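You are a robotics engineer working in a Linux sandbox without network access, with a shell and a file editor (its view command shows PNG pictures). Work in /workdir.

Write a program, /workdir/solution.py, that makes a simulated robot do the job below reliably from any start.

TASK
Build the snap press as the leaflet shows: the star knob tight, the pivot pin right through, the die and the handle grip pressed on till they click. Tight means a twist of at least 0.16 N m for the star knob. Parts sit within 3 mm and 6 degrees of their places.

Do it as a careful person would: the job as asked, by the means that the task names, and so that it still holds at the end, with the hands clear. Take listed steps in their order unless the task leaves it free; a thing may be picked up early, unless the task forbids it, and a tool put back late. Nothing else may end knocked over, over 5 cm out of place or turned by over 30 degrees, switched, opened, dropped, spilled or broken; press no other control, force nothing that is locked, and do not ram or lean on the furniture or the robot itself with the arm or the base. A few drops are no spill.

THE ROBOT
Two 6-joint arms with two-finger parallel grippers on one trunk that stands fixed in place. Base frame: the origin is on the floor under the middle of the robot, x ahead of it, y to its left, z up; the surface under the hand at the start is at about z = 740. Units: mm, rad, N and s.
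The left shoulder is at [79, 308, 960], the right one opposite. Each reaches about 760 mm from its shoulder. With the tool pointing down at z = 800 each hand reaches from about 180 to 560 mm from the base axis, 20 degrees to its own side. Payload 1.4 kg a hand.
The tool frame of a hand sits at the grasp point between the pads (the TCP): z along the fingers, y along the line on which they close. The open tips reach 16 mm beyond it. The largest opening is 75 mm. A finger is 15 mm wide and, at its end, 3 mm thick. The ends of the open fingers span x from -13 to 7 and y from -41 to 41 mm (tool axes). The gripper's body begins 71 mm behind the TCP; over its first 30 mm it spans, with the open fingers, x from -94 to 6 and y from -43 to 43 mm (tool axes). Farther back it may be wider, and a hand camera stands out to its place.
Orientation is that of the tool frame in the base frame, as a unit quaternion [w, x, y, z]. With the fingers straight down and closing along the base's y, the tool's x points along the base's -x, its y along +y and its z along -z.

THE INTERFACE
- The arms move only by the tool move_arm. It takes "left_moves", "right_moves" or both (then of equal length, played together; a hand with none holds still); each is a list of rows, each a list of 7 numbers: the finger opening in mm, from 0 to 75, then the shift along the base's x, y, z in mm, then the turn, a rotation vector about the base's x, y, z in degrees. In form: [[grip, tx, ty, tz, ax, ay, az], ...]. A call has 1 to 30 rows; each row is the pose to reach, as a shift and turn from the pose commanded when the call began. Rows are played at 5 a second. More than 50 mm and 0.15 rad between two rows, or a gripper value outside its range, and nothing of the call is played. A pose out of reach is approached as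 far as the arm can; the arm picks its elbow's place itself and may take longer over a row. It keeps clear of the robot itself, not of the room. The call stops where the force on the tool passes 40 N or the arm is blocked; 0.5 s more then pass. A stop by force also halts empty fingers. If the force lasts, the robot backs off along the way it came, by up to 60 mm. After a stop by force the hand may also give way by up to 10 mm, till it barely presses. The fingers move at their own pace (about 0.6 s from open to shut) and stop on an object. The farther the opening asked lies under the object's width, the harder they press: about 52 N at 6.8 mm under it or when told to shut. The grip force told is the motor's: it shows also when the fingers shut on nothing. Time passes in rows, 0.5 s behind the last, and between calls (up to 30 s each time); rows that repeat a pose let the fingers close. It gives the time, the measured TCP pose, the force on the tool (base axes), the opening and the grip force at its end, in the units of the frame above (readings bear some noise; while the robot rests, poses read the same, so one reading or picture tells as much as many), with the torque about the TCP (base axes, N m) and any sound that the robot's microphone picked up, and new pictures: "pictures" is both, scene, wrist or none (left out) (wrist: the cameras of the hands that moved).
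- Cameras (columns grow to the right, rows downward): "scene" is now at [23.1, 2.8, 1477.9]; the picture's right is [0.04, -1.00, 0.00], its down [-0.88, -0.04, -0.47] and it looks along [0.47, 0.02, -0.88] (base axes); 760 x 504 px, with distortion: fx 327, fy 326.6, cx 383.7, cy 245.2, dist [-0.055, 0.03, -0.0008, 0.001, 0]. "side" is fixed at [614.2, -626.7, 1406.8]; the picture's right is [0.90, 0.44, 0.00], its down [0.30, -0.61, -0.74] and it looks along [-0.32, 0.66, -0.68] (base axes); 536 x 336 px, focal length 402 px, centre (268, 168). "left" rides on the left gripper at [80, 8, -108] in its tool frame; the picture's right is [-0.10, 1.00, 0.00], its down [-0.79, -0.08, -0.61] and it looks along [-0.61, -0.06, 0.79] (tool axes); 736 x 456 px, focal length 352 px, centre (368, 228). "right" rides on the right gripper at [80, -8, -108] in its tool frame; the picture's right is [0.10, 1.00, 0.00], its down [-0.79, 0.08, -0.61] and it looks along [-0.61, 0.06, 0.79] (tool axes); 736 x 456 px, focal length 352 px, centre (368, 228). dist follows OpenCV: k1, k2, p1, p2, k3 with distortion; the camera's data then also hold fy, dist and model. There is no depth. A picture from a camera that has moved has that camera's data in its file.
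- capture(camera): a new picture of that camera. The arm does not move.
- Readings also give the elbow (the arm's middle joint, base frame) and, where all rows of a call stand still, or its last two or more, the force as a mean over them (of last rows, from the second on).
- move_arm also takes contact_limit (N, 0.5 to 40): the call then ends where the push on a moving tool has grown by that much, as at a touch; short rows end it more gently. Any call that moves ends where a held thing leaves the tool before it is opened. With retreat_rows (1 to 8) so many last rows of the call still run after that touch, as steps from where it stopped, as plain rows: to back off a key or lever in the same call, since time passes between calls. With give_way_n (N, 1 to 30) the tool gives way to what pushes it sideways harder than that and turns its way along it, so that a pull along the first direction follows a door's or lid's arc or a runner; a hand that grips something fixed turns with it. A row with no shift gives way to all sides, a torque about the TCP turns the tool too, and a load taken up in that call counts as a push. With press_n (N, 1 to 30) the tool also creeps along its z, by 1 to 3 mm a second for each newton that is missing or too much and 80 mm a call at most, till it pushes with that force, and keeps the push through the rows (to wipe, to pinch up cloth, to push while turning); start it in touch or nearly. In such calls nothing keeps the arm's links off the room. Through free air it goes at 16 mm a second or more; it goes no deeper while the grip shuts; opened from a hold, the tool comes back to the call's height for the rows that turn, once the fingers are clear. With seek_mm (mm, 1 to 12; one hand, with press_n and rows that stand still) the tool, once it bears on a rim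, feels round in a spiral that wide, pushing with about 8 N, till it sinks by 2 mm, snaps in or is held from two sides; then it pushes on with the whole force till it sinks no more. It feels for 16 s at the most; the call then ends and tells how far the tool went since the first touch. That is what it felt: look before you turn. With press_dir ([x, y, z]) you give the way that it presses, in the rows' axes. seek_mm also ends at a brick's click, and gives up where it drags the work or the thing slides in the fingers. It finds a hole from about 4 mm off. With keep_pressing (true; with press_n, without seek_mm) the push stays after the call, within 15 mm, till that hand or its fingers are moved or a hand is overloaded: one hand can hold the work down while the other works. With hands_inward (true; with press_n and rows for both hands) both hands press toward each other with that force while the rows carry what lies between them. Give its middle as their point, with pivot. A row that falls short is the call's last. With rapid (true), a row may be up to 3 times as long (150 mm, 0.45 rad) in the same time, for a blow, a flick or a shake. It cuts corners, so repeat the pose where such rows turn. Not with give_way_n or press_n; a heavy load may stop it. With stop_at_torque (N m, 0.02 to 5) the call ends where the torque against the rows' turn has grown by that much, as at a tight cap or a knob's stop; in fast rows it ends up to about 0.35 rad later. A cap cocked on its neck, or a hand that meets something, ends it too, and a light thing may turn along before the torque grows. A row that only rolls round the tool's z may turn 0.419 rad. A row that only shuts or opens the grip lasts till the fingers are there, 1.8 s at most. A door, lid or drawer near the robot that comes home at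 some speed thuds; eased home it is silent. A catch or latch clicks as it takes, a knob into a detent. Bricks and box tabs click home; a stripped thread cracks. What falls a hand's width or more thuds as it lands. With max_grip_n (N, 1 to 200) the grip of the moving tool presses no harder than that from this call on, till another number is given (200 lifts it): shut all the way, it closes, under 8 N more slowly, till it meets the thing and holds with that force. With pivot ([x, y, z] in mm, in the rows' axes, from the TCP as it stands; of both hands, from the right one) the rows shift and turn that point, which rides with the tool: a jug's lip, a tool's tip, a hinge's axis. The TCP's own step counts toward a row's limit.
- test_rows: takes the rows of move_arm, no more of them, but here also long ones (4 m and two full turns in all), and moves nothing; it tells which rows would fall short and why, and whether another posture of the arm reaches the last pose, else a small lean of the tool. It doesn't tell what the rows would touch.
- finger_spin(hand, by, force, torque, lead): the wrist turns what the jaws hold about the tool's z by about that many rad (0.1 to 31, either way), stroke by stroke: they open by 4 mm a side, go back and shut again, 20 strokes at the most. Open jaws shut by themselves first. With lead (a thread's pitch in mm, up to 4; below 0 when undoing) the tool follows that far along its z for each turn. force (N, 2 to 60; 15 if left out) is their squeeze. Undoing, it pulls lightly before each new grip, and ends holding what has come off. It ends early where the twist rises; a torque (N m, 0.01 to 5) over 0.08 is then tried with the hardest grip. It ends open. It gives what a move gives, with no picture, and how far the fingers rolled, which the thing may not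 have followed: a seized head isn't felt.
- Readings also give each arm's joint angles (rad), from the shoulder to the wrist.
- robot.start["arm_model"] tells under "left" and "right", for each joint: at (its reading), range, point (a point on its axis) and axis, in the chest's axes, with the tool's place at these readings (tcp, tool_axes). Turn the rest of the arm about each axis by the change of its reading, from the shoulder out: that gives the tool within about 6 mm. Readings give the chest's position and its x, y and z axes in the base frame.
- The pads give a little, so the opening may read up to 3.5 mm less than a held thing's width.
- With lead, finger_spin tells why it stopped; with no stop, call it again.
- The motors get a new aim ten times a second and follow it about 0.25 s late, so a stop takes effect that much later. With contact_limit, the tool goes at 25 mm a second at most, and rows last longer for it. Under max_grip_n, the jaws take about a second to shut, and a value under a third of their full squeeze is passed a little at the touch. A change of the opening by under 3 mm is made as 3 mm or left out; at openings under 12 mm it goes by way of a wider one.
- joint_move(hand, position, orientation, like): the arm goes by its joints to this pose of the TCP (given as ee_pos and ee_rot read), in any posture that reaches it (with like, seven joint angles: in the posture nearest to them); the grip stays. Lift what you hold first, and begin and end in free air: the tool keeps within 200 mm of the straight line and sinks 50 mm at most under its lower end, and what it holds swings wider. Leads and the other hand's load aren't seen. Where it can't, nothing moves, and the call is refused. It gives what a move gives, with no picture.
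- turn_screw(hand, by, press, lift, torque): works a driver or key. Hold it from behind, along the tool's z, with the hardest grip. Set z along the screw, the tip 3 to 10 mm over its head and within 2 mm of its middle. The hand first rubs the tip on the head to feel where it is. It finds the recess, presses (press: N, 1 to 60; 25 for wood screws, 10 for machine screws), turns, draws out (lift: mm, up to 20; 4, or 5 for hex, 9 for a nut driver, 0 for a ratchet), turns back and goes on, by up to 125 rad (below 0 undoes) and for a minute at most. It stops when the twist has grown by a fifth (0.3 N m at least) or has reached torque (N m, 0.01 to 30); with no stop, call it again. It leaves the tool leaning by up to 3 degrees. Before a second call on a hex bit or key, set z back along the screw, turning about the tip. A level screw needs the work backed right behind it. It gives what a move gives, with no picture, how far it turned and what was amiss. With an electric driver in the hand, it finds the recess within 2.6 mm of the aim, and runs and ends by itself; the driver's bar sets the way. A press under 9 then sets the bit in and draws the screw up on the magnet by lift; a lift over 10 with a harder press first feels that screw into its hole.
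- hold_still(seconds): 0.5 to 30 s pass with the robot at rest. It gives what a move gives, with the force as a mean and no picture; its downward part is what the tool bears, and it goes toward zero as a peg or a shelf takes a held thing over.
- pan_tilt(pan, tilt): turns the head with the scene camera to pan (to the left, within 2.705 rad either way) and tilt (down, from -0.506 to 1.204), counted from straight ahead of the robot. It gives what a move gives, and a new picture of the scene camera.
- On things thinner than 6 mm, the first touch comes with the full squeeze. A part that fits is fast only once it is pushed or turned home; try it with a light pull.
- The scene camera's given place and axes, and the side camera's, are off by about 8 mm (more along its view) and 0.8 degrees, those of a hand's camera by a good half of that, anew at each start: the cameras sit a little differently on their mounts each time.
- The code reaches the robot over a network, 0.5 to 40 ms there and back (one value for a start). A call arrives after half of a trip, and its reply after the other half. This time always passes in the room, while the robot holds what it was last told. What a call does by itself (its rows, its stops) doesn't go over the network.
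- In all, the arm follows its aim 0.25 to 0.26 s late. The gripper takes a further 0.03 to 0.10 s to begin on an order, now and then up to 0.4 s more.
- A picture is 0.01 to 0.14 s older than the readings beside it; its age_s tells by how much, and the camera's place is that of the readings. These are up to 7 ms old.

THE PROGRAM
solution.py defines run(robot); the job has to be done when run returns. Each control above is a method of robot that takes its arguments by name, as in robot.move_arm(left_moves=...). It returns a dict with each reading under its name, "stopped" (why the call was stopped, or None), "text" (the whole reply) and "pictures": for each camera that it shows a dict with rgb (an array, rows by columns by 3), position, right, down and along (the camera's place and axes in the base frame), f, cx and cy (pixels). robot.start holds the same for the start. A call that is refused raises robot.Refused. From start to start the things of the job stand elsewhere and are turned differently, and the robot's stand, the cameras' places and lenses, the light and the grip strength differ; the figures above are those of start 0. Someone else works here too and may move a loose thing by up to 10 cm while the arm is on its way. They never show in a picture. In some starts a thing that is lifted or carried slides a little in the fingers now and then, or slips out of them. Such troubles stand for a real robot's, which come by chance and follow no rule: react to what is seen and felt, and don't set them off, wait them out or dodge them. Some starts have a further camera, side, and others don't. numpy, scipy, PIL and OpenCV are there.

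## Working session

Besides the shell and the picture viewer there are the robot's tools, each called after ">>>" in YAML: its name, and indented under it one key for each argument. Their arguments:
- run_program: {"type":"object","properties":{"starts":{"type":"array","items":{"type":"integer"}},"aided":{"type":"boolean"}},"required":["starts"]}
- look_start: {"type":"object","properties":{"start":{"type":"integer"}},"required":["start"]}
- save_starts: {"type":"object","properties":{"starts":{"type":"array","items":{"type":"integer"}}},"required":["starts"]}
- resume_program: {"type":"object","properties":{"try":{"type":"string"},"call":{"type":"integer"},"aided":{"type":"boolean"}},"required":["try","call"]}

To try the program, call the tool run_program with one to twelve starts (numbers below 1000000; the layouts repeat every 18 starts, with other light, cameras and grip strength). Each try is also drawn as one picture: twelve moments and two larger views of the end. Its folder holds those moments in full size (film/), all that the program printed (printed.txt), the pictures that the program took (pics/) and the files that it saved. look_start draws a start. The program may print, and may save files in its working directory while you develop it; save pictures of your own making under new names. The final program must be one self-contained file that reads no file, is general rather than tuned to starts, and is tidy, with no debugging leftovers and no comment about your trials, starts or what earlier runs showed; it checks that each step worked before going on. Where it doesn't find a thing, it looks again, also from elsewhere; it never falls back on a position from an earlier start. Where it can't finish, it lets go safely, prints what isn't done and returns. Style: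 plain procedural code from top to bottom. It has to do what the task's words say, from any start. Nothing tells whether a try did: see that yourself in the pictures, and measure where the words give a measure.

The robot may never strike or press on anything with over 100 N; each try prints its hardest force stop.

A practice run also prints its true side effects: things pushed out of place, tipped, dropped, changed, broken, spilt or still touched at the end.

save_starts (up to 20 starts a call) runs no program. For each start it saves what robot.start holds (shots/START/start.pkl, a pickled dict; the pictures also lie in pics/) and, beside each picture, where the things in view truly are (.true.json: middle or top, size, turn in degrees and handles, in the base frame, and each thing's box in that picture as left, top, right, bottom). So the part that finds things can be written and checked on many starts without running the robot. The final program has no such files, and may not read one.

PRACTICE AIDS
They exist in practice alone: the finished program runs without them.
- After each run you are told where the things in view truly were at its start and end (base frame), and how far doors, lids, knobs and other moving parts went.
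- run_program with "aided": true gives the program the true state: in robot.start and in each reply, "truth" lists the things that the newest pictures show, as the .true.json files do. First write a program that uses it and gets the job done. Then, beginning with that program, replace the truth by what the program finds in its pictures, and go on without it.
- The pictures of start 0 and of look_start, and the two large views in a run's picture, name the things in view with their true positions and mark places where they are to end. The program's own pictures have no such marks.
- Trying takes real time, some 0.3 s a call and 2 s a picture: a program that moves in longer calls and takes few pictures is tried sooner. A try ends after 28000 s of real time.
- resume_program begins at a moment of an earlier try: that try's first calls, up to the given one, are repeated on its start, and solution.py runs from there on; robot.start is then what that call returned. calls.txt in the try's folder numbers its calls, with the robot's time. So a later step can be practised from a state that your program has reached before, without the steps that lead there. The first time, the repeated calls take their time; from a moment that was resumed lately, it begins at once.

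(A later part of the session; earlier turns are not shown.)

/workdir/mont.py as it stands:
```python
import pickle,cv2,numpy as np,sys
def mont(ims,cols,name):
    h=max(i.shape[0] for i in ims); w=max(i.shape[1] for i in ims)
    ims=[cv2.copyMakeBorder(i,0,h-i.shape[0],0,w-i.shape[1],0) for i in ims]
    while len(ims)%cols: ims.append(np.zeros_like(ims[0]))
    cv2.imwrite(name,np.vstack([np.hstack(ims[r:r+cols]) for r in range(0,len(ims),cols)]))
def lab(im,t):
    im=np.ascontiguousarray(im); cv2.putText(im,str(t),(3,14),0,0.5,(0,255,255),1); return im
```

```bash
cd /workdir && cat src/d_arm.py src/e_plan.py src/f_move.py src/g_calib.py
```

```text
# ------------------------------------------------------------------ the arms' geometry

SIDE = {'left': 1, 'right': -1}
OTHER = {'left': 'right', 'right': 'left'}
DOWN = ry(180)
LINKS = [(2, shift(0, 0, 0)), (1, shift(20, 0, 0)), (1, shift(0, 0, 264)),
         (1, shift(245, 0, 60)), (0, shift(0, 0, -74)), (2, shift(0, 0, 0))]
FLANGE = shift(-44, 0, -166.3) @ DOWN
LOW = np.array([-2.5, -1.536, -1.536, -3.107, -1.536, -2.059])
HIGH = np.array([2.5, 2.059, 1.483, -.035, 1.536, 2.059])
MIDDLE = np.array([0, .3, .1, -.6, 0, 0])
MASSES = [(1, (0, 0, 132), 1.2), (2, (122, 0, 30), .9), (3, (0, 0, 0), .4), (4, (0, 0, 0), .35),
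          (6, (-44, 0, -90), .7)]

# What is calibrated for each arm, and how far off each figure may be at first.
FOOT, TOOL, OFFSET, SCALE, SAG, SLACK = (slice(k, k + 6) for k in range(0, 36, 6))
DOUBT = np.r_[[20] * 3, [.02] * 3, [6] * 3, [.015] * 3, [.045] * 6, [.008] * 6,
              [1e-5, .002, .004, .005, .005, 1e-5], [.0015] * 6]
USUAL = np.zeros(36)
USUAL[SAG] = 0, .001, .004, .005, .005, 0


def chain(q):
    """Frames of the six links and the tool, seen from the arm's foot."""
    q = np.asarray(q, float)
    T, frames = np.eye(4), []
    for k, (axis, link) in enumerate(LINKS):
        T = T @ link @ spin(axis, q[..., k])
        frames.append(T)
    return np.stack(frames + [T @ FLANGE], -3)


def unchain(T):
    """Joint angles for tool poses seen from the arm's foot, and their room to the limits."""
    wrist = (T @ inv(FLANGE))[..., :3, 3]
    yaw = np.arctan2(wrist[..., 1], wrist[..., 0])
    M = spin(2, -yaw) @ T @ DOWN
    pitch = np.arctan2(M[..., 0, 2], M[..., 2, 2])
    x = np.hypot(wrist[..., 0], wrist[..., 1]) + 74 * np.sin(pitch) - 20
    z = wrist[..., 2] + 74 * np.cos(pitch)
    upper, fore, span = 264, math.hypot(245, 60), np.hypot(x, z)
    bend = np.arccos(np.clip((span ** 2 - upper ** 2 - fore ** 2) / (2 * upper * fore), -1, 1))
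    shoulder = np.arctan2(x, z) - np.arctan2(fore * np.sin(bend), upper + fore * np.cos(bend))
    elbow = bend - math.atan2(245, 60)
    q = np.stack([yaw, shoulder, elbow, pitch - shoulder - elbow,
                  -np.arcsin(np.clip(M[..., 1, 2], -1, 1)), np.arctan2(M[..., 1, 0], M[..., 1, 1])], -1)
    return q, np.minimum(joint_room(q), (upper + fore - span) / 100)


def joint_room(q):
    return np.minimum(q - LOW, HIGH - q).min(-1)


def screws(frames):
    """How the tool shifts and turns for each joint's turn: six columns in the frames' axes."""
    axes = np.array([frames[k, :3, axis] for k, (axis, _) in enumerate(LINKS)])
    return np.c_[np.cross(axes, frames[6, :3, 3] - frames[:6, :3, 3]), axes].T


def weight_torques(q, load):
    """The torques in N m with which the arm's weight, and a load in kg, pull on the joints."""
    frames = chain(q)
    axes = screws(frames)[3:].T
    torque = np.zeros(6)
    for link, centre, mass in MASSES + [(6, (0, 0, 0), load)]:
        lever = apply(frames[link], centre) - frames[:6, :3, 3]
        torque += (np.arange(6) <= link) * np.sum(np.cross(lever, -UP * mass * .00981) * axes, 1)
    return torque


def error_terms(q, way, load):
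    """What each joint's offset, scale, sag and slack are multiplied by."""
    return np.array([np.ones(6), q - MIDDLE, weight_torques(q, load), way])


def joint_error(arm, q, way=np.zeros(6), load=0):
    """How far the joints truly stand from their readings q."""
    return np.sum(arm['model'][OFFSET.start:].reshape(4, 6) * error_terms(q, way, load), 0)


def foot(arm):
    return state['site'] @ arm['foot'] @ step(arm['model'][FOOT])


def frames_at(arm, q):
    """Link and tool frames in the work frame, for true joint angles."""
    frames = foot(arm) @ chain(q)
    frames[..., 6, :, :] = frames[..., 6, :, :] @ step(arm['model'][TOOL])
    return frames


def tool_at(arm, q):
    return frames_at(arm, q)[..., 6, :, :]


def joints_for(arm, T):
    """True joint angles for tool poses in the work frame, and their room to the limits."""
    q, room = unchain(inv(foot(arm)) @ T @ inv(step(arm['model'][TOOL])))
    read = q - arm['model'][OFFSET]
    reach = (516.2 - norm(chain(read)[..., 3, :3, 3] - chain(read)[..., 1, :3, 3])) / 100
    return q, np.minimum(np.minimum(room, joint_room(read)), reach)


def read_joints(reply, hand):
    """A hand's joint readings in the convention of chain(), sharpened by its position reading."""
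    s, r = SIDE[hand], reply[hand + '_joint angles']
    q = np.array([-s * r[0], r[1], r[3] - math.pi / 2, r[4] - math.pi / 2, s * (r[5] - math.pi / 2), s * r[6]])
    frames = shift(60, 300 * s, 960) @ chain(q)
    J = screws(frames)[:3]
    miss = reply[hand + '_ee_pos'] - frames[6, :3, 3]
    return q + J.T @ np.linalg.solve(J @ J.T + np.eye(3) * 300 ** 2, miss)


# ------------------------------------------------------------------ keeping clear

def block(x0, x1, y0, y1, z0, z1):
    return build(solid(slab(x0, x1, y0, y1, z0, z1), 'none'))


def finger_balls():
    """Balls that fill the finger on the +y side, for a closed hand."""
    balls = []
    for z in (13, 8, 2, -5, -13, -23, -35, -48, -60):
        front, back, outer = (np.interp(-z, -FINGER[:, 0], FINGER[:, k]) for k in (1, 2, 3))
        r = max(outer / 2, 1.6)
        count = min(4, int((front - back) / 7) + 2)
        balls += [(x, r, z, r) for x in np.linspace(back + r, front + 1 - r, count)]
    return np.array(balls)


FINGER_BALLS = finger_balls()
HAND_BALLS = np.array([(x, y, -80, 17) for x in (-81, -56, -31, -7) for y in (-34, -11, 11, 34)]
                      + [(-44, 0, z, 34) for z in (-110, -135, -160)] + [(-85, 0, -105, 22)]
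                      + [(x, 0, -128, 11) for x in (0, 20, 40, 60)] + [(87, 0, -118, 26)], float)
LINK_BALLS = {3: [(0, 0, 0, 46), (0, 0, -74, 40), (62, 0, -70, 44)],
              2: [(x, 0, 60, 46) for x in (0, 60, 120, 180)],
              1: [(0, 0, z, 50) for z in (264, 210, 140, 70, 0)]}
STAND = block(-300, 100, -300, 300, -130, -65)
POLE = block(-90, 30, -50, 50, 890, 1600)
FAR = 40.


def balls_at(arm, q, opening, held=None):
    """Centres (for each row of joint angles) and radii of the balls that stand for an arm."""
    frames = frames_at(arm, np.atleast_2d(q))
    finger = FINGER_BALLS + [0, opening / 2, 0, 0]
    groups = [(6, finger), (6, finger * [1, -1, 1, 1]), (6, HAND_BALLS)]
    if held:
        skin = apply(held['T'], MODELS[held['name']]['skin'])
        groups.append((6, np.c_[skin, np.zeros(len(skin))]))
    groups += [(link, np.array(balls, float)) for link, balls in LINK_BALLS.items()]
    centres = [b[:, :3] @ np.swapaxes(frames[:, k, :3, :3], 1, 2) + frames[:, None, k, :3, 3] for k, b in groups]
    return np.concatenate(centres, 1), np.concatenate([b[:, 3] for _, b in groups])


def distance_to(world, points, radii=0.):
    """How far balls are from the nearest solid of the world, up to FAR."""
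    flat, radii = points.reshape(-1, 3), np.broadcast_to(radii, points.shape[:-1]).ravel()
    best, reach = np.full(len(flat), FAR), radii + FAR
    for model, T in world:
        corners = apply(T, model['V'])
        low, high = corners.min(0), corners.max(0)
        near = np.nonzero(flat[:, 2] < high[2] + reach)[0]
        for k in (1, 0):
            near = near[np.abs(flat[near, k] - (low[k] + high[k]) / 2) < (high[k] - low[k]) / 2 + reach[near]]
        local = apply(inv(T), flat[near])
        for solid_ in model['solids']:
            corner = solid_['box'][3]
            x, y, z = (np.abs(local - solid_['middle']) - solid_['box'][:3] + [corner, corner, 0]).T
            side = np.hypot(np.maximum(x, 0), np.maximum(y, 0)) + np.minimum(np.maximum(x, y), 0) - corner
            away = np.hypot(np.maximum(side, 0), np.maximum(z, 0)) + np.minimum(np.maximum(side, z), 0)
            best[near] = np.minimum(best[near], away - radii[near])
    return best.reshape(points.shape[:-1])


def surroundings(*without):
    """Everything that an arm must not touch, as models with their poses."""
    things = [(MODELS[name], T) for name, T in state['things'].items() if name not in without]
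    robot = [(STAND, foot(arm)) for arm in state['arms'].values()] + [(POLE, state['site'])]
    return things + robot + list(state['fixtures'].values())


def clearance(arm, q, world, opening=None, held=None, alone=False):
    """The least gap between an arm and the world, itself and (unless alone) the other arm."""
    centres, radii = balls_at(arm, q, arm['opening'] if opening is None else opening, held)
    least = distance_to(world, centres[:, :-3], radii[:-3]).min(1)
    hand = np.nonzero(radii > 10)[0][:-sum(map(len, LINK_BALLS.values()))]
    pairs = [(hand, centres[:, -3:], radii[-3:] - 15)]
    if not alone:
        other = state['arms'][OTHER[arm['hand']]]
        theirs, sizes = balls_at(other, other['q'], other['opening'], other['held'])
        near = (sizes > 4) & (norm(theirs[0, :, None] - centres[:, -11]).min(1) < 400)
        pairs.append((np.nonzero(radii > 4)[0], theirs[:, near], sizes[near] + 15))
    for mine, theirs, sizes in pairs:
        if len(sizes):
            a = centres[:, mine]
            square = np.sum(a * a, -1)[..., None] + np.sum(theirs ** 2, -1)[:, None] - 2 * a @ np.swapaxes(theirs, 1, 2)
            least = np.minimum(least, (np.sqrt(np.maximum(square, 0)) - radii[mine, None] - sizes).min((1, 2)))
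    return least


LEVERAGE = np.array([600, 600, 450, 260, 190, 130])


def travel(a, b):
    """About how far any point of an arm goes between two sets of joint angles."""
    return norm((a - b) * LEVERAGE)


def find_path(arm, goal, world, margin):
    """Joint angles that lead clear of everything from where the arm is to goal, or None."""
    def gaps(q):
        return clearance(arm, q, world, held=arm['held'])
    ends = np.array([arm['q'], goal])
    end_gaps = gaps(ends)

    def free(a, b):
        q = np.linspace(a, b, int(travel(a, b) / 12) + 2)
        wanted = np.min([g - 1.5 + .12 * travel(q, e) for e, g in zip(ends, end_gaps)], 0)
        return np.all(gaps(q) >= np.minimum(wanted, margin))
    if free(*ends):
        return list(ends)
    nodes = [ends]
    for T in tool_at(arm, ends):
        inward = unit((foot(arm)[:3, 3] - T[:3, 3]) * [1, 1, 0])
        q, room = joints_for(arm, np.array([pose(None, UP * up + inward * back) @ T for up, back in
                                            zip(*grid([30, 70, 120, 180, 240], [0, 40, 100]))]))
        nodes.append(q[room > .02])
    nodes.append(np.linspace(*ends, 7)[rng.integers(0, 7, 90)] + rng.normal(0, .3, (90, 6)) - [0, .25, 0, 0, 0, 0])
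    nodes.append(np.linspace(*ends, 3)[rng.integers(0, 3, 20)] * [1, 0, 0, 0, 0, 1] + [0, -.1, -.1, -.3, 0, 0])
    extra = np.vstack(nodes[1:])
    extra = extra[joint_room(extra - arm['model'][OFFSET]) > .03]
    nodes = np.vstack([ends, extra[gaps(extra) > margin]])
    length = travel(nodes[:, None], nodes) + 60
    tried = set()
    for _ in range(150):
        cost, before = dijkstra(length, indices=0, return_predecessors=True)
        if cost[1] > 1e5:
            break
        route = [1]
        while route[0]:
            route.insert(0, before[route[0]])
        for a, b in zip(route, route[1:]):
            if (a, b) not in tried and not free(nodes[a], nodes[b]):
                length[a, b] = length[b, a] = 1e6
                break
            tried.add((a, b))
        else:
            return list(nodes[route])
    return None


# ------------------------------------------------------------------ moving

class Setback(Exception):
    """Something did not go as planned; the step may be tried again."""


def load_of(arm):
    return WEIGHT.get(arm['held']['name'], 0) if arm['held'] else 0


def take_readings(reply):
    """Notes where both arms are after a call."""
    for hand, arm in state['arms'].items():
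        read = read_joints(reply, hand)
        arm['way'] = np.clip(arm['way'] + (read - arm.get('read', read)) / .004, -1, 1)
        arm['read'], arm['width'] = read, float(reply[hand + '_grip_width'])
        arm['force'] = state['site'][:3, :3] @ reply[hand + '_contact_force']
        arm['moment'] = state['site'][:3, :3] @ reply[hand + '_moment']
        place_arm(arm)


def place_arm(arm):
    arm['q'] = arm['read'] + joint_error(arm, arm['read'], arm['way'], load_of(arm))
    arm['T'] = tool_at(arm, arm['q'])


def readings_for(arm, q):
    """The readings at which the joints truly stand at q."""
    read = q - arm['model'][OFFSET]
    return q - joint_error(arm, read, load=load_of(arm))


def play(arm, aims, openings=None, **options):
    """Commands a row of joint readings, one after the other. Gives the robot's last reply."""
    openings = np.broadcast_to(arm['opening'] if openings is None else openings, len(aims))
    poses = arm['foot'] @ chain(np.asarray(aims))[:, 6]
    for first in range(0, len(poses), 30):
        start = arm['foot'] @ chain(arm['aim'])[6]
        rows = [np.r_[opening, T[:3, 3] - start[:3, 3], np.degrees(rotvec(T[:3, :3] @ start[:3, :3].T))].tolist()
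                for T, opening in zip(poses[first:first + 30], openings[first:])]
        reply = state['robot'].move_arm(**{arm['hand'] + '_moves': rows}, **options)
        take_readings(reply)
        arm['aim'], arm['opening'] = np.array(aims[first + len(rows) - 1]), rows[-1][0]
        state['heard'] += reply['text']
        trace(arm, rows, reply)  #DBG
        if reply['stopped'] or 'out of reach' in reply['text']:
            arm['aim'] = arm['read']
            break
    return reply


def rows_between(a, b, pace):
    """Joint angles from a to b, near enough to each other for one row each."""
    T = chain(np.linspace(a, b, 21))[:, 6]
    moved = norm(np.diff(T[:, :3, 3], axis=0)).max() * 20
    turned = norm(rotvec(T[1:, :3, :3] @ np.swapaxes(T[:-1, :3, :3], 1, 2))).max() * 20
    return list(np.linspace(a, b, int(max(moved / pace, turned / min(.135, pace / 150))) + 2)[1:])


def move_to(arm, q, margin=15, without=(), **options):
    """Takes an arm through free air to the true joint angles q."""
    path = find_path(arm, q, surroundings(*without), margin)
    if path is None:
        path = find_path(arm, q, surroundings(*without), margin / 2)
    if path is None:
        raise Setback('no free way for the %s arm' % arm['hand'])
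    corners, aims = [arm['aim']] + [readings_for(arm, q) for q in path[1:]], []
    for a, b in zip(corners, corners[1:]):
        rows = rows_between(a, b, 30 if arm['held'] else 42)
        aims += [(a + rows[0]) / 2] + rows[:-1] + [(b + ([a] + rows)[-2]) / 2, b]
    reply = play(arm, aims + aims[-1:], **options)
    if reply['stopped']:
        raise Setback('the %s arm was stopped: %s' % (arm['hand'], reply['stopped']))
    return reply


def set_opening(arm, opening, **options):
    return play(arm, [arm['aim']] * 2, opening, **options)


def park(arm):
    move_to(arm, np.array([.75 * SIDE[arm['hand']], -.2, .25, -.25, 0, 0]))


# ------------------------------------------------------------------ calibrating the arms on the press

POSTURE_SLACK = spread(.4, .1)
RIGID = spread(.05, .02)


def nominal_mount(hand):
    s = SIDE[hand]
    along, right = unit([-.61, -.06 * s, .79]), np.array([-.0985 * s, .995, 0])
    right = unit(right - along * (along @ right))
    return pose(np.array([right, np.cross(along, right), along]).T, (80, 8 * s, -108))


def new_view(rgb, f, centre, **more):
    return dict(rgb=rgb, image=rgb.astype(np.float32), f=float(f), centre=np.array(centre, float) - .5, **more)


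def take_view(arm):
    """A picture of a hand's camera, with all that is needed to tell where it was taken."""
    picture = state['robot'].capture(camera=arm['hand'])['pictures'][arm['hand']]
    other = state['arms'][OTHER[arm['hand']]]
    return new_view(picture['rgb'], picture['f'], (picture['cx'], picture['cy']), hand=arm['hand'],
                    read=arm['read'], way=arm['way'], load=load_of(arm), width=min(arm['width'], 75),
                    other=balls_at(other, other['q'], other['opening'], other['held']))


def camera_of(view):
    """A view's camera pose by its arm's calibration, and how that pose depends on the calibration."""
    arm = state['arms'][view['hand']]
    terms = error_terms(view['read'], view['way'], view['load'])
    frames = chain(view['read'] + np.sum(arm['model'][OFFSET.start:].reshape(4, 6) * terms, 0))
    eye = step(arm['model'][TOOL]) @ arm['mount']
    to_tool = adjoint(inv(eye)) @ adjoint(pose(frames[6, :3, :3].T))
    by_joint = to_tool @ screws(frames)
    J = np.hstack([adjoint(inv(frames[6] @ eye)), adjoint(inv(arm['mount']))] + [by_joint * row for row in terms])
    return foot(arm) @ frames[6] @ eye, J


def camera_doubt(view):
    J = camera_of(view)[1]
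    return J @ state['arms'][view['hand']]['doubt'] @ J.T + POSTURE_SLACK


def fingers_in(view, camera):
    """The hand's own fingers as a thing that stands in its picture."""
    return fingers(round(view['width'])), camera @ inv(state['arms'][view['hand']]['mount'])


def world_shot(view, *without, slack=POSTURE_SLACK * 2):
    """A view made ready for fitting a thing in the work frame."""
    others = [(MODELS[name], T) for name, T in state['things'].items() if name not in without]
    if 'hand' not in view:
        return shot(view, view['camera'], spread(2, .25), others)
    camera = camera_of(view)[0]
    return shot(view, camera, slack, others + [fingers_in(view, camera)])


def find_mount(arm, views):
    """Finds where the camera sits on the hand from the fingers in its pictures."""
    nominal = nominal_mount(arm['hand'])
    carry = adjoint(nominal)
    doubt = carry @ spread(5, .4) @ carry.T
    shots = [shot(view, nominal, RIGID) for view in views]
    tries = [fit(fingers(75), shift(0, y, z), doubt, shots[:2], WIDE, np.eye(4)) for y in (-5, 0, 5) for z in (-5, 0, 5)]
    found = fit(fingers(75), max(tries, key=lambda t: t['score'])['T'], doubt, shots, NEAR, np.eye(4))
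    note('mount', arm['hand'], found['score'], gap(nominal, inv(found['T']) @ nominal))  #DBG
    arm['mount'] = inv(found['T']) @ nominal


def sight_press(view):
    """Measures a view's camera pose on the press, and notes it for the calibration if it is sound."""
    picture, doubt = world_shot(view, 'press', slack=RIGID), camera_doubt(view)
    camera = inv(picture['look'])
    unsure = math.sqrt(np.trace(doubt[3:5, 3:5]) + np.trace(doubt[:2, :2]) / 250 ** 2)
    starts = [np.eye(4)]
    if unsure > .025:
        turns = grid(*[np.arange(-3, 4) * .055] * 2)
        starts = [camera @ step([0, 0, 0, a, b, 0]) @ picture['look']
                  for a, b in zip(*turns) if math.hypot(a, b) < 2.5 * unsure]
    doubt = adjoint(camera) @ doubt @ adjoint(camera).T * 2
    rounds = WIDE if unsure > .008 else NEAR
    tries = [fit(MODELS['press'], T, doubt, [picture], rounds[:2], np.eye(4)) for T in starts]
    found = fit(MODELS['press'], max(tries, key=merit)['T'], doubt, [picture], FINE, np.eye(4))
    note('sight', view['hand'], round(unsure / DEG, 2), round(found['score'], 2), found['count'])  #DBG
    if found['score'] < .4 or found['count'] < (150 if unsure > .025 else 40):
        return False
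    seen = found['each'][0]
    carry = adjoint(inv(seen['T']))
    H, g = carry.T @ seen['H'] @ carry, -carry.T @ seen['g']
    share = np.linalg.inv(np.eye(6) + H @ POSTURE_SLACK)
    view['sighting'] = inv(picture['look'] @ found['T']), share @ H, share @ g
    return True


def merit(found):
    return found['score'] * found['count'] ** .25


def calibrate(arm):
    """Fits an arm's errors to all its sightings of the press; those that disagree count less."""
    for turn in range(4):
        H = np.diag(DOUBT ** -2.)
        g = H @ (USUAL - arm['model'])
        for view in arm['sightings']:
            (camera, J), (seen, A, b) = camera_of(view), view['sighting']
            b = b - A @ gap(seen, camera)
            view['misfit'] = b @ np.linalg.solve(A + np.linalg.inv(spread(50, 10)), b)
            weight = 1 / (1 + view['misfit'] / 25) if turn else 1
            H, g = H + weight * J.T @ A @ J, g + weight * J.T @ b
        arm['doubt'] = np.linalg.inv(H)
        arm['model'] = arm['model'] + arm['doubt'] @ g
    place_arm(arm)


def learn_from(view):
    """Improves the arm's calibration with a new view, if the press shows in it."""
    if sight_press(view):
        arm = state['arms'][view['hand']]
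        arm['sightings'].append({key: view[key] for key in ('hand', 'read', 'way', 'load', 'sighting')})
        calibrate(arm)
    return view
```

```bash
cd /workdir && cat src/h_find.py src/y_debug.py dev.py sf.py summ.py
```

```text
# ------------------------------------------------------------------ finding things

def edge_maps(view):
    """For eight directions: how clear an edge across that direction lies at or beside each pixel."""
    if 'edges' not in view:
        image = cv2.GaussianBlur(view['image'], (0, 0), .7)
        slopes = [cv2.Sobel(image, -1, *d, scale=.22) for d in ((1, 0), (0, 1))]
        x, y = [s * math.sqrt(3) + s.mean(2, keepdims=True) * (1 - math.sqrt(3)) for s in slopes]
        level = (12 + .12 * cv2.dilate(image.mean(2), np.ones((5, 5), np.uint8))) ** 2
        straight, slanted = np.mean(x * x - y * y, 2) / level, np.mean(2 * x * y, 2) / level
        strength, maps = np.hypot(straight, slanted), []
        for a in np.arange(8) * np.pi / 4:
            lined_up = ramp((straight * math.cos(a) + slanted * math.sin(a)) / (strength + 1e-6), .3, .85)
            maps.append(cv2.dilate(lined_up * strength / (strength + .25), np.ones((3, 3), np.uint8)))
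        view['edges'] = (np.array(maps) * 255).astype(np.uint8)
    return view['edges']


def paint_map(view, paint):
    if paint not in view:
        image = cv2.GaussianBlur(view['image'], (0, 0), .8)
        score = paint_score(image, paint)
        if paint in ('black', 'hole'):
            score = score * ramp(image.mean(2) / np.median(image.mean(2)), 1, .55)
        view[paint] = (score * 255).astype(np.uint8)
    return view[paint]


def match(model, T, shots, offsets):
    """How well a model's outline suits the pictures at pose T shifted by each of the offsets."""
    total, count = np.zeros(len(offsets)), 0
    for picture in shots:
        view, here = picture['view'], picture['look'] @ T
        points = outline(view, model, here, picture['others'], 4)
        middle, size = apply(here, model['middle']), np.array(view['rgb'].shape[1::-1])
        moved = np.round(project(view, middle + offsets @ picture['look'][:3, :3].T) - project(view, middle)).astype(int)

        def sample(image, uv, layer=0):
            uv = np.round(uv).astype(int)
            index = (layer * size[1] + uv[:, 1]) * size[0] + uv[:, 0]
            return image.take(index + (moved[:, 1:] * size[0] + moved[:, :1]), mode='clip') * np.float32(1 / 255)
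        for paint in np.unique(points['paint']):
            keep = (points['paint'] == paint) & ~points['faint']
            uv, normal, name = points['uv'][keep], points['normal'][keep], PAINTS[paint]
            layer = np.round(np.arctan2(normal[:, 1], normal[:, 0]) * 8 / np.pi).astype(int) % 8
            gate = sample(paint_map(view, name), uv - 2.5 * normal)
            if name in ('green', 'red', 'brass', 'black', 'board'):
                gate = gate * (1 - .8 * sample(paint_map(view, name), uv + 3 * normal))
            total += np.sum(sample(edge_maps(view), uv, layer) * gate, 1)
            count += len(uv)
    return total / (count + 6)


def square(reach, spacing):
    return np.array(grid(*[np.arange(-reach, reach + .1, spacing)] * 2, [0])).T


def peaks(score, apart, most):
    """Rows and columns of a map's highest local maxima, the highest first."""
    rows, columns = np.nonzero((score >= cv2.dilate(score, np.ones((apart, apart), np.uint8))) & (score > .02))
    return [(rows[k], columns[k]) for k in np.argsort(-score[rows, columns])[:most]]


def scene_view(pan, tilt):
    """An undistorted picture of the scene camera."""
    reply = state['robot'].pan_tilt(pan=pan, tilt=tilt)
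    picture = reply['pictures']['scene']
    f, cx, cy = picture['f'], picture['cx'], picture['cy']
    lens = np.array([[f, 0, cx - .5], [0, picture.get('fy', f), cy - .5], [0, 0, 1]])
    ideal = np.array([[f, 0, cx - .5], [0, f, cy - .5], [0, 0, 1]])
    rgb = cv2.undistort(picture['rgb'], lens, np.array(picture.get('dist', np.zeros(5)), float), None, ideal)
    axes = Rotation.from_matrix(np.array([picture['right'], picture['down'], picture['along']]).T).as_matrix()
    return new_view(rgb, f, (cx, cy), camera=state['site'] @ pose(axes, picture['position']))


def locate_press(view):
    """The press's pose in a scene view, or None."""
    picture, model, guesses = shot(view, view['camera'], RIGID), MODELS['press'], []
    green = cv2.GaussianBlur(paint_map(view, 'green').astype(np.float32) / 255, (0, 0), 9)
    offsets = square(72, 4)
    for row, column in peaks(green, 31, 5):
        ray = view['camera'][:3, :3] @ np.r_[((column, row) - view['centre']) / view['f'], 1]
        spot = (view['camera'][:3, 3] - ray * (view['camera'][2, 3] - 15) / ray[2]) * [1, 1, 0]
        for yaw in range(0, 360, 6):
            score = match(model, pose(None, spot) @ rz(yaw), [picture], offsets)
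            guesses.append((score.max(), pose(None, spot + offsets[score.argmax()]) @ rz(yaw)))
    guesses.sort(key=lambda guess: -guess[0])
    tries = [fit(model, T, spread((20, 20, 15), (1, 1, 5)), [picture], WIDE) for _, T in guesses[:12]]
    found = max(tries, key=merit, default=None)
    note('press', np.array([g[0] for g in guesses[:5]]), np.array([t['score'] for t in tries]), found['count'])  #DBG
    return found['T'] if found and found['score'] > .4 else None


def find_press():
    """Looks for the press with the scene camera and ties the work frame to it."""
    for pan, tilt in ((.05, 1.02), (.4, .95), (-.35, .95), (0, .75), (0, 1.2)):
        view = scene_view(pan, tilt)
        T = locate_press(view)
        if T is not None:
            level = pose(None, T[:3, 3]) @ spin(2, math.atan2(T[1, 0], T[0, 0]))
            state['site'] = inv(level) @ state['site']
            for arm in state['arms'].values():
                place_arm(arm)
            view['camera'] = inv(T) @ view['camera']
            state['things']['press'] = np.eye(4)
            return view
    raise Setback('the press was not found')


def facing(azimuth, lean, bank=0):
    """Tool orientations: fingers down, leaning forward and to the side, turned to an azimuth."""
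    return rz(azimuth) @ ry(-np.asarray(lean)) @ rx(bank) @ DOWN


def bearing(arm, point):
    towards = np.asarray(point) - foot(arm)[:3, 3]
    return np.degrees(np.arctan2(towards[..., 1], towards[..., 0]))


def viewing_poses(arm, points, orientations, distances, sight=(-.36, 0, .933)):
    """Tool poses that show each point at its distance in the clear part of the picture."""
    T = orientations.copy()
    seen = arm['mount'][:3, 3] + np.multiply.outer(distances, sight)
    T[:, :3, 3] = points - (T[:, :3, :3] @ seen[..., None])[..., 0]
    return T


def clear_of_fingers(arm, X):
    """Whether points in the camera's frame show in the picture and not behind the open fingers."""
    uv = X[..., :2] / np.maximum(X[..., 2:], 1e-3)
    between = (np.abs(uv[..., 0]) < .17) & (uv[..., 1] < .3)
    return (X[..., 2] > 60) & (np.abs(uv[..., 0]) < .98) & (uv[..., 1] > -.6) & ((uv[..., 1] < -.12) | between)


def plan_survey(arm, cells, need, count):
    """Chooses views that together show the cells of the table, and the press for calibrating."""
    n = 1500
    points = cells[rng.choice(len(cells), n, p=need / need.sum())]
    points[:n // 4] = rng.normal(0, 40, (n // 4, 3))
    turned = facing(bearing(arm, points) + rng.uniform(-70, 70, n), rng.uniform(-20, 40, n), rng.uniform(-20, 20, n))
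    T = viewing_poses(arm, points, turned, rng.uniform(280, 460, n))
    q, room = joints_for(arm, T)
    q, T = q[room > .12], T[room > .12]
    free = clearance(arm, q, surroundings()) > 35
    q, looks = q[free], inv(T[free] @ arm['mount'])

    def worth(points):
        X = points @ np.swapaxes(looks[:, :3, :3], 1, 2) + looks[:, None, :3, 3]
        return clear_of_fingers(arm, X) * ramp(norm(X), 620, 330)
    shows, press = worth(cells), worth(MODELS['press']['skin']).mean(1)
    chosen, novel = [int(np.argmax(press + .1 * shows.mean(1)))], np.ones(len(q))
    while len(chosen) < count:
        need *= 1 - .6 * shows[chosen[-1]]
        novel *= ramp(norm(q - q[chosen[-1]]), 0, 1.1)
        gain = shows @ need
        chosen.append(int(np.argmax((gain / gain.max() + .5 * press) * novel ** .5)))
    route = chosen[:1]
    while len(route) < count:
        route.append(min(set(chosen) - set(route), key=lambda k: travel(q[k], q[route[-1]])))
    return T[free][route]


def look_from(arm, T, **options):
    """Takes the open hand to a pose and gives its view from there."""
    move_to(arm, joints_for(arm, T)[0], **options)
    return take_view(arm)


def survey():
    """Takes both hand cameras over the table. Calibrates the arms and gives the views."""
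    cells = np.array(grid(np.arange(-270, 300, 30), np.arange(-480, 481, 30), [0.])).T
    off_board = norm(cells[:, :2] - np.clip(cells[:, :2], BOARD[::2], BOARD[1::2]))
    need, views = 1 / (1 + off_board / 100), []
    for hand, arm in state['arms'].items():
        share = need * ramp(cells[:, 1] * SIDE[hand], -200, 0)
        mine = []
        for T in plan_survey(arm, cells, share, 11):
            try:
                mine.append(look_from(arm, T, margin=30))
            except Setback as setback:
                print(setback)
                continue
            learn_from(mine[-1])
        park(arm)
        find_mount(arm, mine)
        calibrate(arm)
        for _ in range(2):
            arm['sightings'] = [view for view in mine if sight_press(view)]
            calibrate(arm)
        note('misfit', np.array([v['misfit'] for v in arm['sightings']]))  #DBG
        if len(arm['sightings']) < 4:
            raise Setback('the %s arm could not be calibrated' % hand)
        views += mine
    return views


def set_up(robot):
    state.update(robot=robot, arms={}, things={}, fixtures={}, heard='', site=shift(0, 0, TABLE_Z - 740))
    state['fixtures']['table'] = block(-2000, 2000, -2000, 2000, -60, TABLE_Z), np.eye(4)
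    for hand, side in SIDE.items():
        state['arms'][hand] = dict(hand=hand, foot=shift(60, 300 * side, 960), model=USUAL.copy(), doubt=np.diag(DOUBT ** 2),
                                   mount=nominal_mount(hand), sightings=[], way=np.zeros(6), held=None, opening=75.)
    take_readings(robot.start)
    for arm in state['arms'].values():
        arm['aim'] = arm['read']


import pickle, time, os  #DBG
np.set_printoptions(precision=2, suppress=True, linewidth=200)  #DBG
_log = []  #DBG
def note(*a):  #DBG
    a = [round(float(x), 2) if isinstance(x, (float, np.floating)) else x for x in a]  #DBG
    _log.append(' '.join(map(str, ['[%d %.0f]' % (state.get('calls', 0), time.process_time())] + a)))  #DBG
    with open('notes.txt', 'a') as f: f.write(_log[-1] + '\n')  #DBG
def trace(arm, rows, reply):  #DBG
    if reply['stopped'] or 'out of reach' in reply['text']:  #DBG
        note('STOP', arm['hand'], reply['stopped'], [l for l in reply['text'].split('\n') if 'reach' in l], arm['force'])  #DBG
def slim(view):  #DBG
    v = {k: x for k, x in view.items() if k not in PAINTS + ['edges', 'image', 'rgb']}  #DBG
    v['png'] = cv2.imencode('.png', view['rgb'])[1]  #DBG
    return v  #DBG
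def plain_state():  #DBG
    s = {k: x for k, x in state.items() if k not in ('robot', 'views')}  #DBG
    s['arms'] = {h: {**a, 'sightings': [{k: v[k] for k in ('hand', 'read', 'way', 'load', 'sighting')} for v in a['sightings']]} for h, a in s['arms'].items()}  #DBG
    return s  #DBG
import glob
for f in sorted(glob.glob('/workdir/src/[a-y]_*.py')): exec(compile(open(f).read(),f,'exec'))
from mont import mont,lab
def note(*a): print(*[round(float(x),2) if isinstance(x,(float,np.floating)) else x for x in a])
def fat(v):
    v=dict(v); v['rgb']=cv2.imdecode(v.pop('png'),1); v['image']=v['rgb'].astype(np.float32); return v
def load(path):
    s,views=pickle.load(open(path,'rb'))[:2]; state.clear(); state.update(s); return [fat(v) for v in views]
def draw(view,items,k=2,box=None,occ=(),pad=20,spacing=3,flip=None):
    """items: (model, T in camera frame)"""
    im=cv2.resize(view['rgb'][:,:,::-1],None,fx=k,fy=k,interpolation=cv2.INTER_CUBIC); allp=[]
    for i,(m,T) in enumerate(items):
        o=outline(view,m,T,[x for j,x in enumerate(items) if j!=i]+list(occ),spacing)
        for p,inn in zip(o['uv'],o['faint']):
            cv2.circle(im,tuple(np.round(((p+.5)*k-.5)*8).astype(int)),6,(0,255,255) if inn else (255,0,255),-1,cv2.LINE_AA,3)
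        if i==0 or box=='all': allp.append(o['uv'])
    if box in('auto','all'):
        P=np.vstack(allp)
        if len(P)==0: return im[:50,:50]
        a=np.maximum(P.min(0)-pad,0)*k; b=(P.max(0)+pad)*k; im=im[int(a[1]):int(b[1]),int(a[0]):int(b[0])]
    elif box: im=im[int(box[1]*k):int(box[3]*k),int(box[0]*k):int(box[2]*k)]
    if flip if flip is not None else 'hand' in view: im=im[::-1,::-1]
    return np.ascontiguousarray(im)
def sized(im,w,h):
    k=min(h/im.shape[0],w/im.shape[1]); return cv2.resize(im,None,fx=k,fy=k,interpolation=cv2.INTER_AREA if k<1 else cv2.INTER_CUBIC)
from dev import *
def shapefit(make,par,free,data,rounds=((6,2.5),(5,1.6),(4,1.1),(4,.9),(4,.8)),psig=3.,slack=spread(3,.6),quiet=False):
    """data: list of [view,T,occ]; updates T in place"""
    par=dict(par); p0=np.array([par[k] for k in free]); T0=[d[1].copy() for d in data]
    for reach,s in rounds:
        m=build(*make(par)); dV=[]
        for k in free:
            q=dict(par); q[k]+=.02; dV.append((np.vstack([i['V'] for i in make(q)])-m['V'])/.02)
        dV=np.array(dV); obs=[]
        for v,T,occ in data:
            o=outline(v,m,T,occ,3); e=m['ends'][o['edge']]; a,b=m['V'][e[:,0]],m['V'][e[:,1]]; t=(norm(o['X']-a)/np.maximum(norm(b-a),1e-6))[:,None]
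            o['dX']=dV[:,e[:,0]]*(1-t)+dV[:,e[:,1]]*t
            obs.append((o,find_edges(v,o,reach)) if len(t)>5 else None)
        for it in range(4):
            n=len(free); Hs=np.eye(n)/psig**2; gs=-(np.array([par[k] for k in free])-p0)/psig**2; back=[]; sc=[]
            for d,ob,t0 in zip(data,obs,T0):
                if ob is None: back.append(None); continue
                o,(off,wt)=ob; view,T=d[0],d[1]; X=apply(T,o['X'])
                moved=np.sum((project(view,X)-o['uv'])*o['normal'],1); near=wt*np.exp(-.5*((off-moved[:,None])/s)**2); tot=near.sum(1)
                r=(near*off).sum(1)/np.maximum(tot,1e-9)-moved; w=tot/(tot+.25); sc.append(near.max(1).mean())
                a=np.c_[o['normal'],-np.sum(o['normal']*X[:,:2],1)/X[:,2]]*view['f']/X[:,2:]@T[:3,:3]; J=np.c_[a,np.cross(o['X'],a)]
                Jp=np.einsum('ij,kij->ik',a,o['dX']); c=adjoint(inv(T)); P=np.linalg.inv(c@slack@c.T)
                A=J.T@(J*w[:,None])+P; B=J.T@(Jp*w[:,None]); ga=J.T@(w*r)-P@gap(t0,T)
                Ai=np.linalg.inv(A); Hs+=Jp.T@(Jp*w[:,None])-B.T@Ai@B; gs+=Jp.T@(w*r)-B.T@Ai@ga; back.append((Ai,B,ga))
            dp=np.linalg.solve(Hs,gs)
            for k,x in zip(free,dp): par[k]+=x
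            for d,ob,bk in zip(data,obs,back):
                if bk: d[1]=d[1]@step(bk[0]@(bk[2]-bk[1]@dp)); ob[0]['X']=ob[0]['X']+np.einsum('k,kij->ij',dp,ob[0]['dX'])
    sd=np.sqrt(np.diag(np.linalg.inv(Hs)))
    if not quiet: print(' '.join(f'{k}={par[k]:.2f}'+(f'({x:.1f})' if x>.15 else '') for k,x in zip(free,sd))); print('score',np.mean(sc).round(2),np.min(sc).round(2))
    return par
import json,glob,pickle
names=["snap press work board","snap press base","press head","return spring","press ram","press lever","pivot pin","lower die","star knob","handle grip"]
for s in range(18):
    T={}
    for f in glob.glob(f'shots/{s}/pics/*.true.json'):
        for t in json.load(open(f))['things']: T[t['name']]=t
    d=pickle.load(open(f'shots/{s}/start.pkl','rb'))
    print('==',s,list(d['pictures']),d['left_ee_pos'],d['right_ee_pos'],d['chest position'],d['head pan, tilt'])
    for n in names:
        if n in T:
            t=T[n]; print('  ',n.ljust(22),t['centre'],t['size'],t['yaw'],t['tilt'],t['foot_top_z'])
    print('   others',[n for n in T if n not in names])
```

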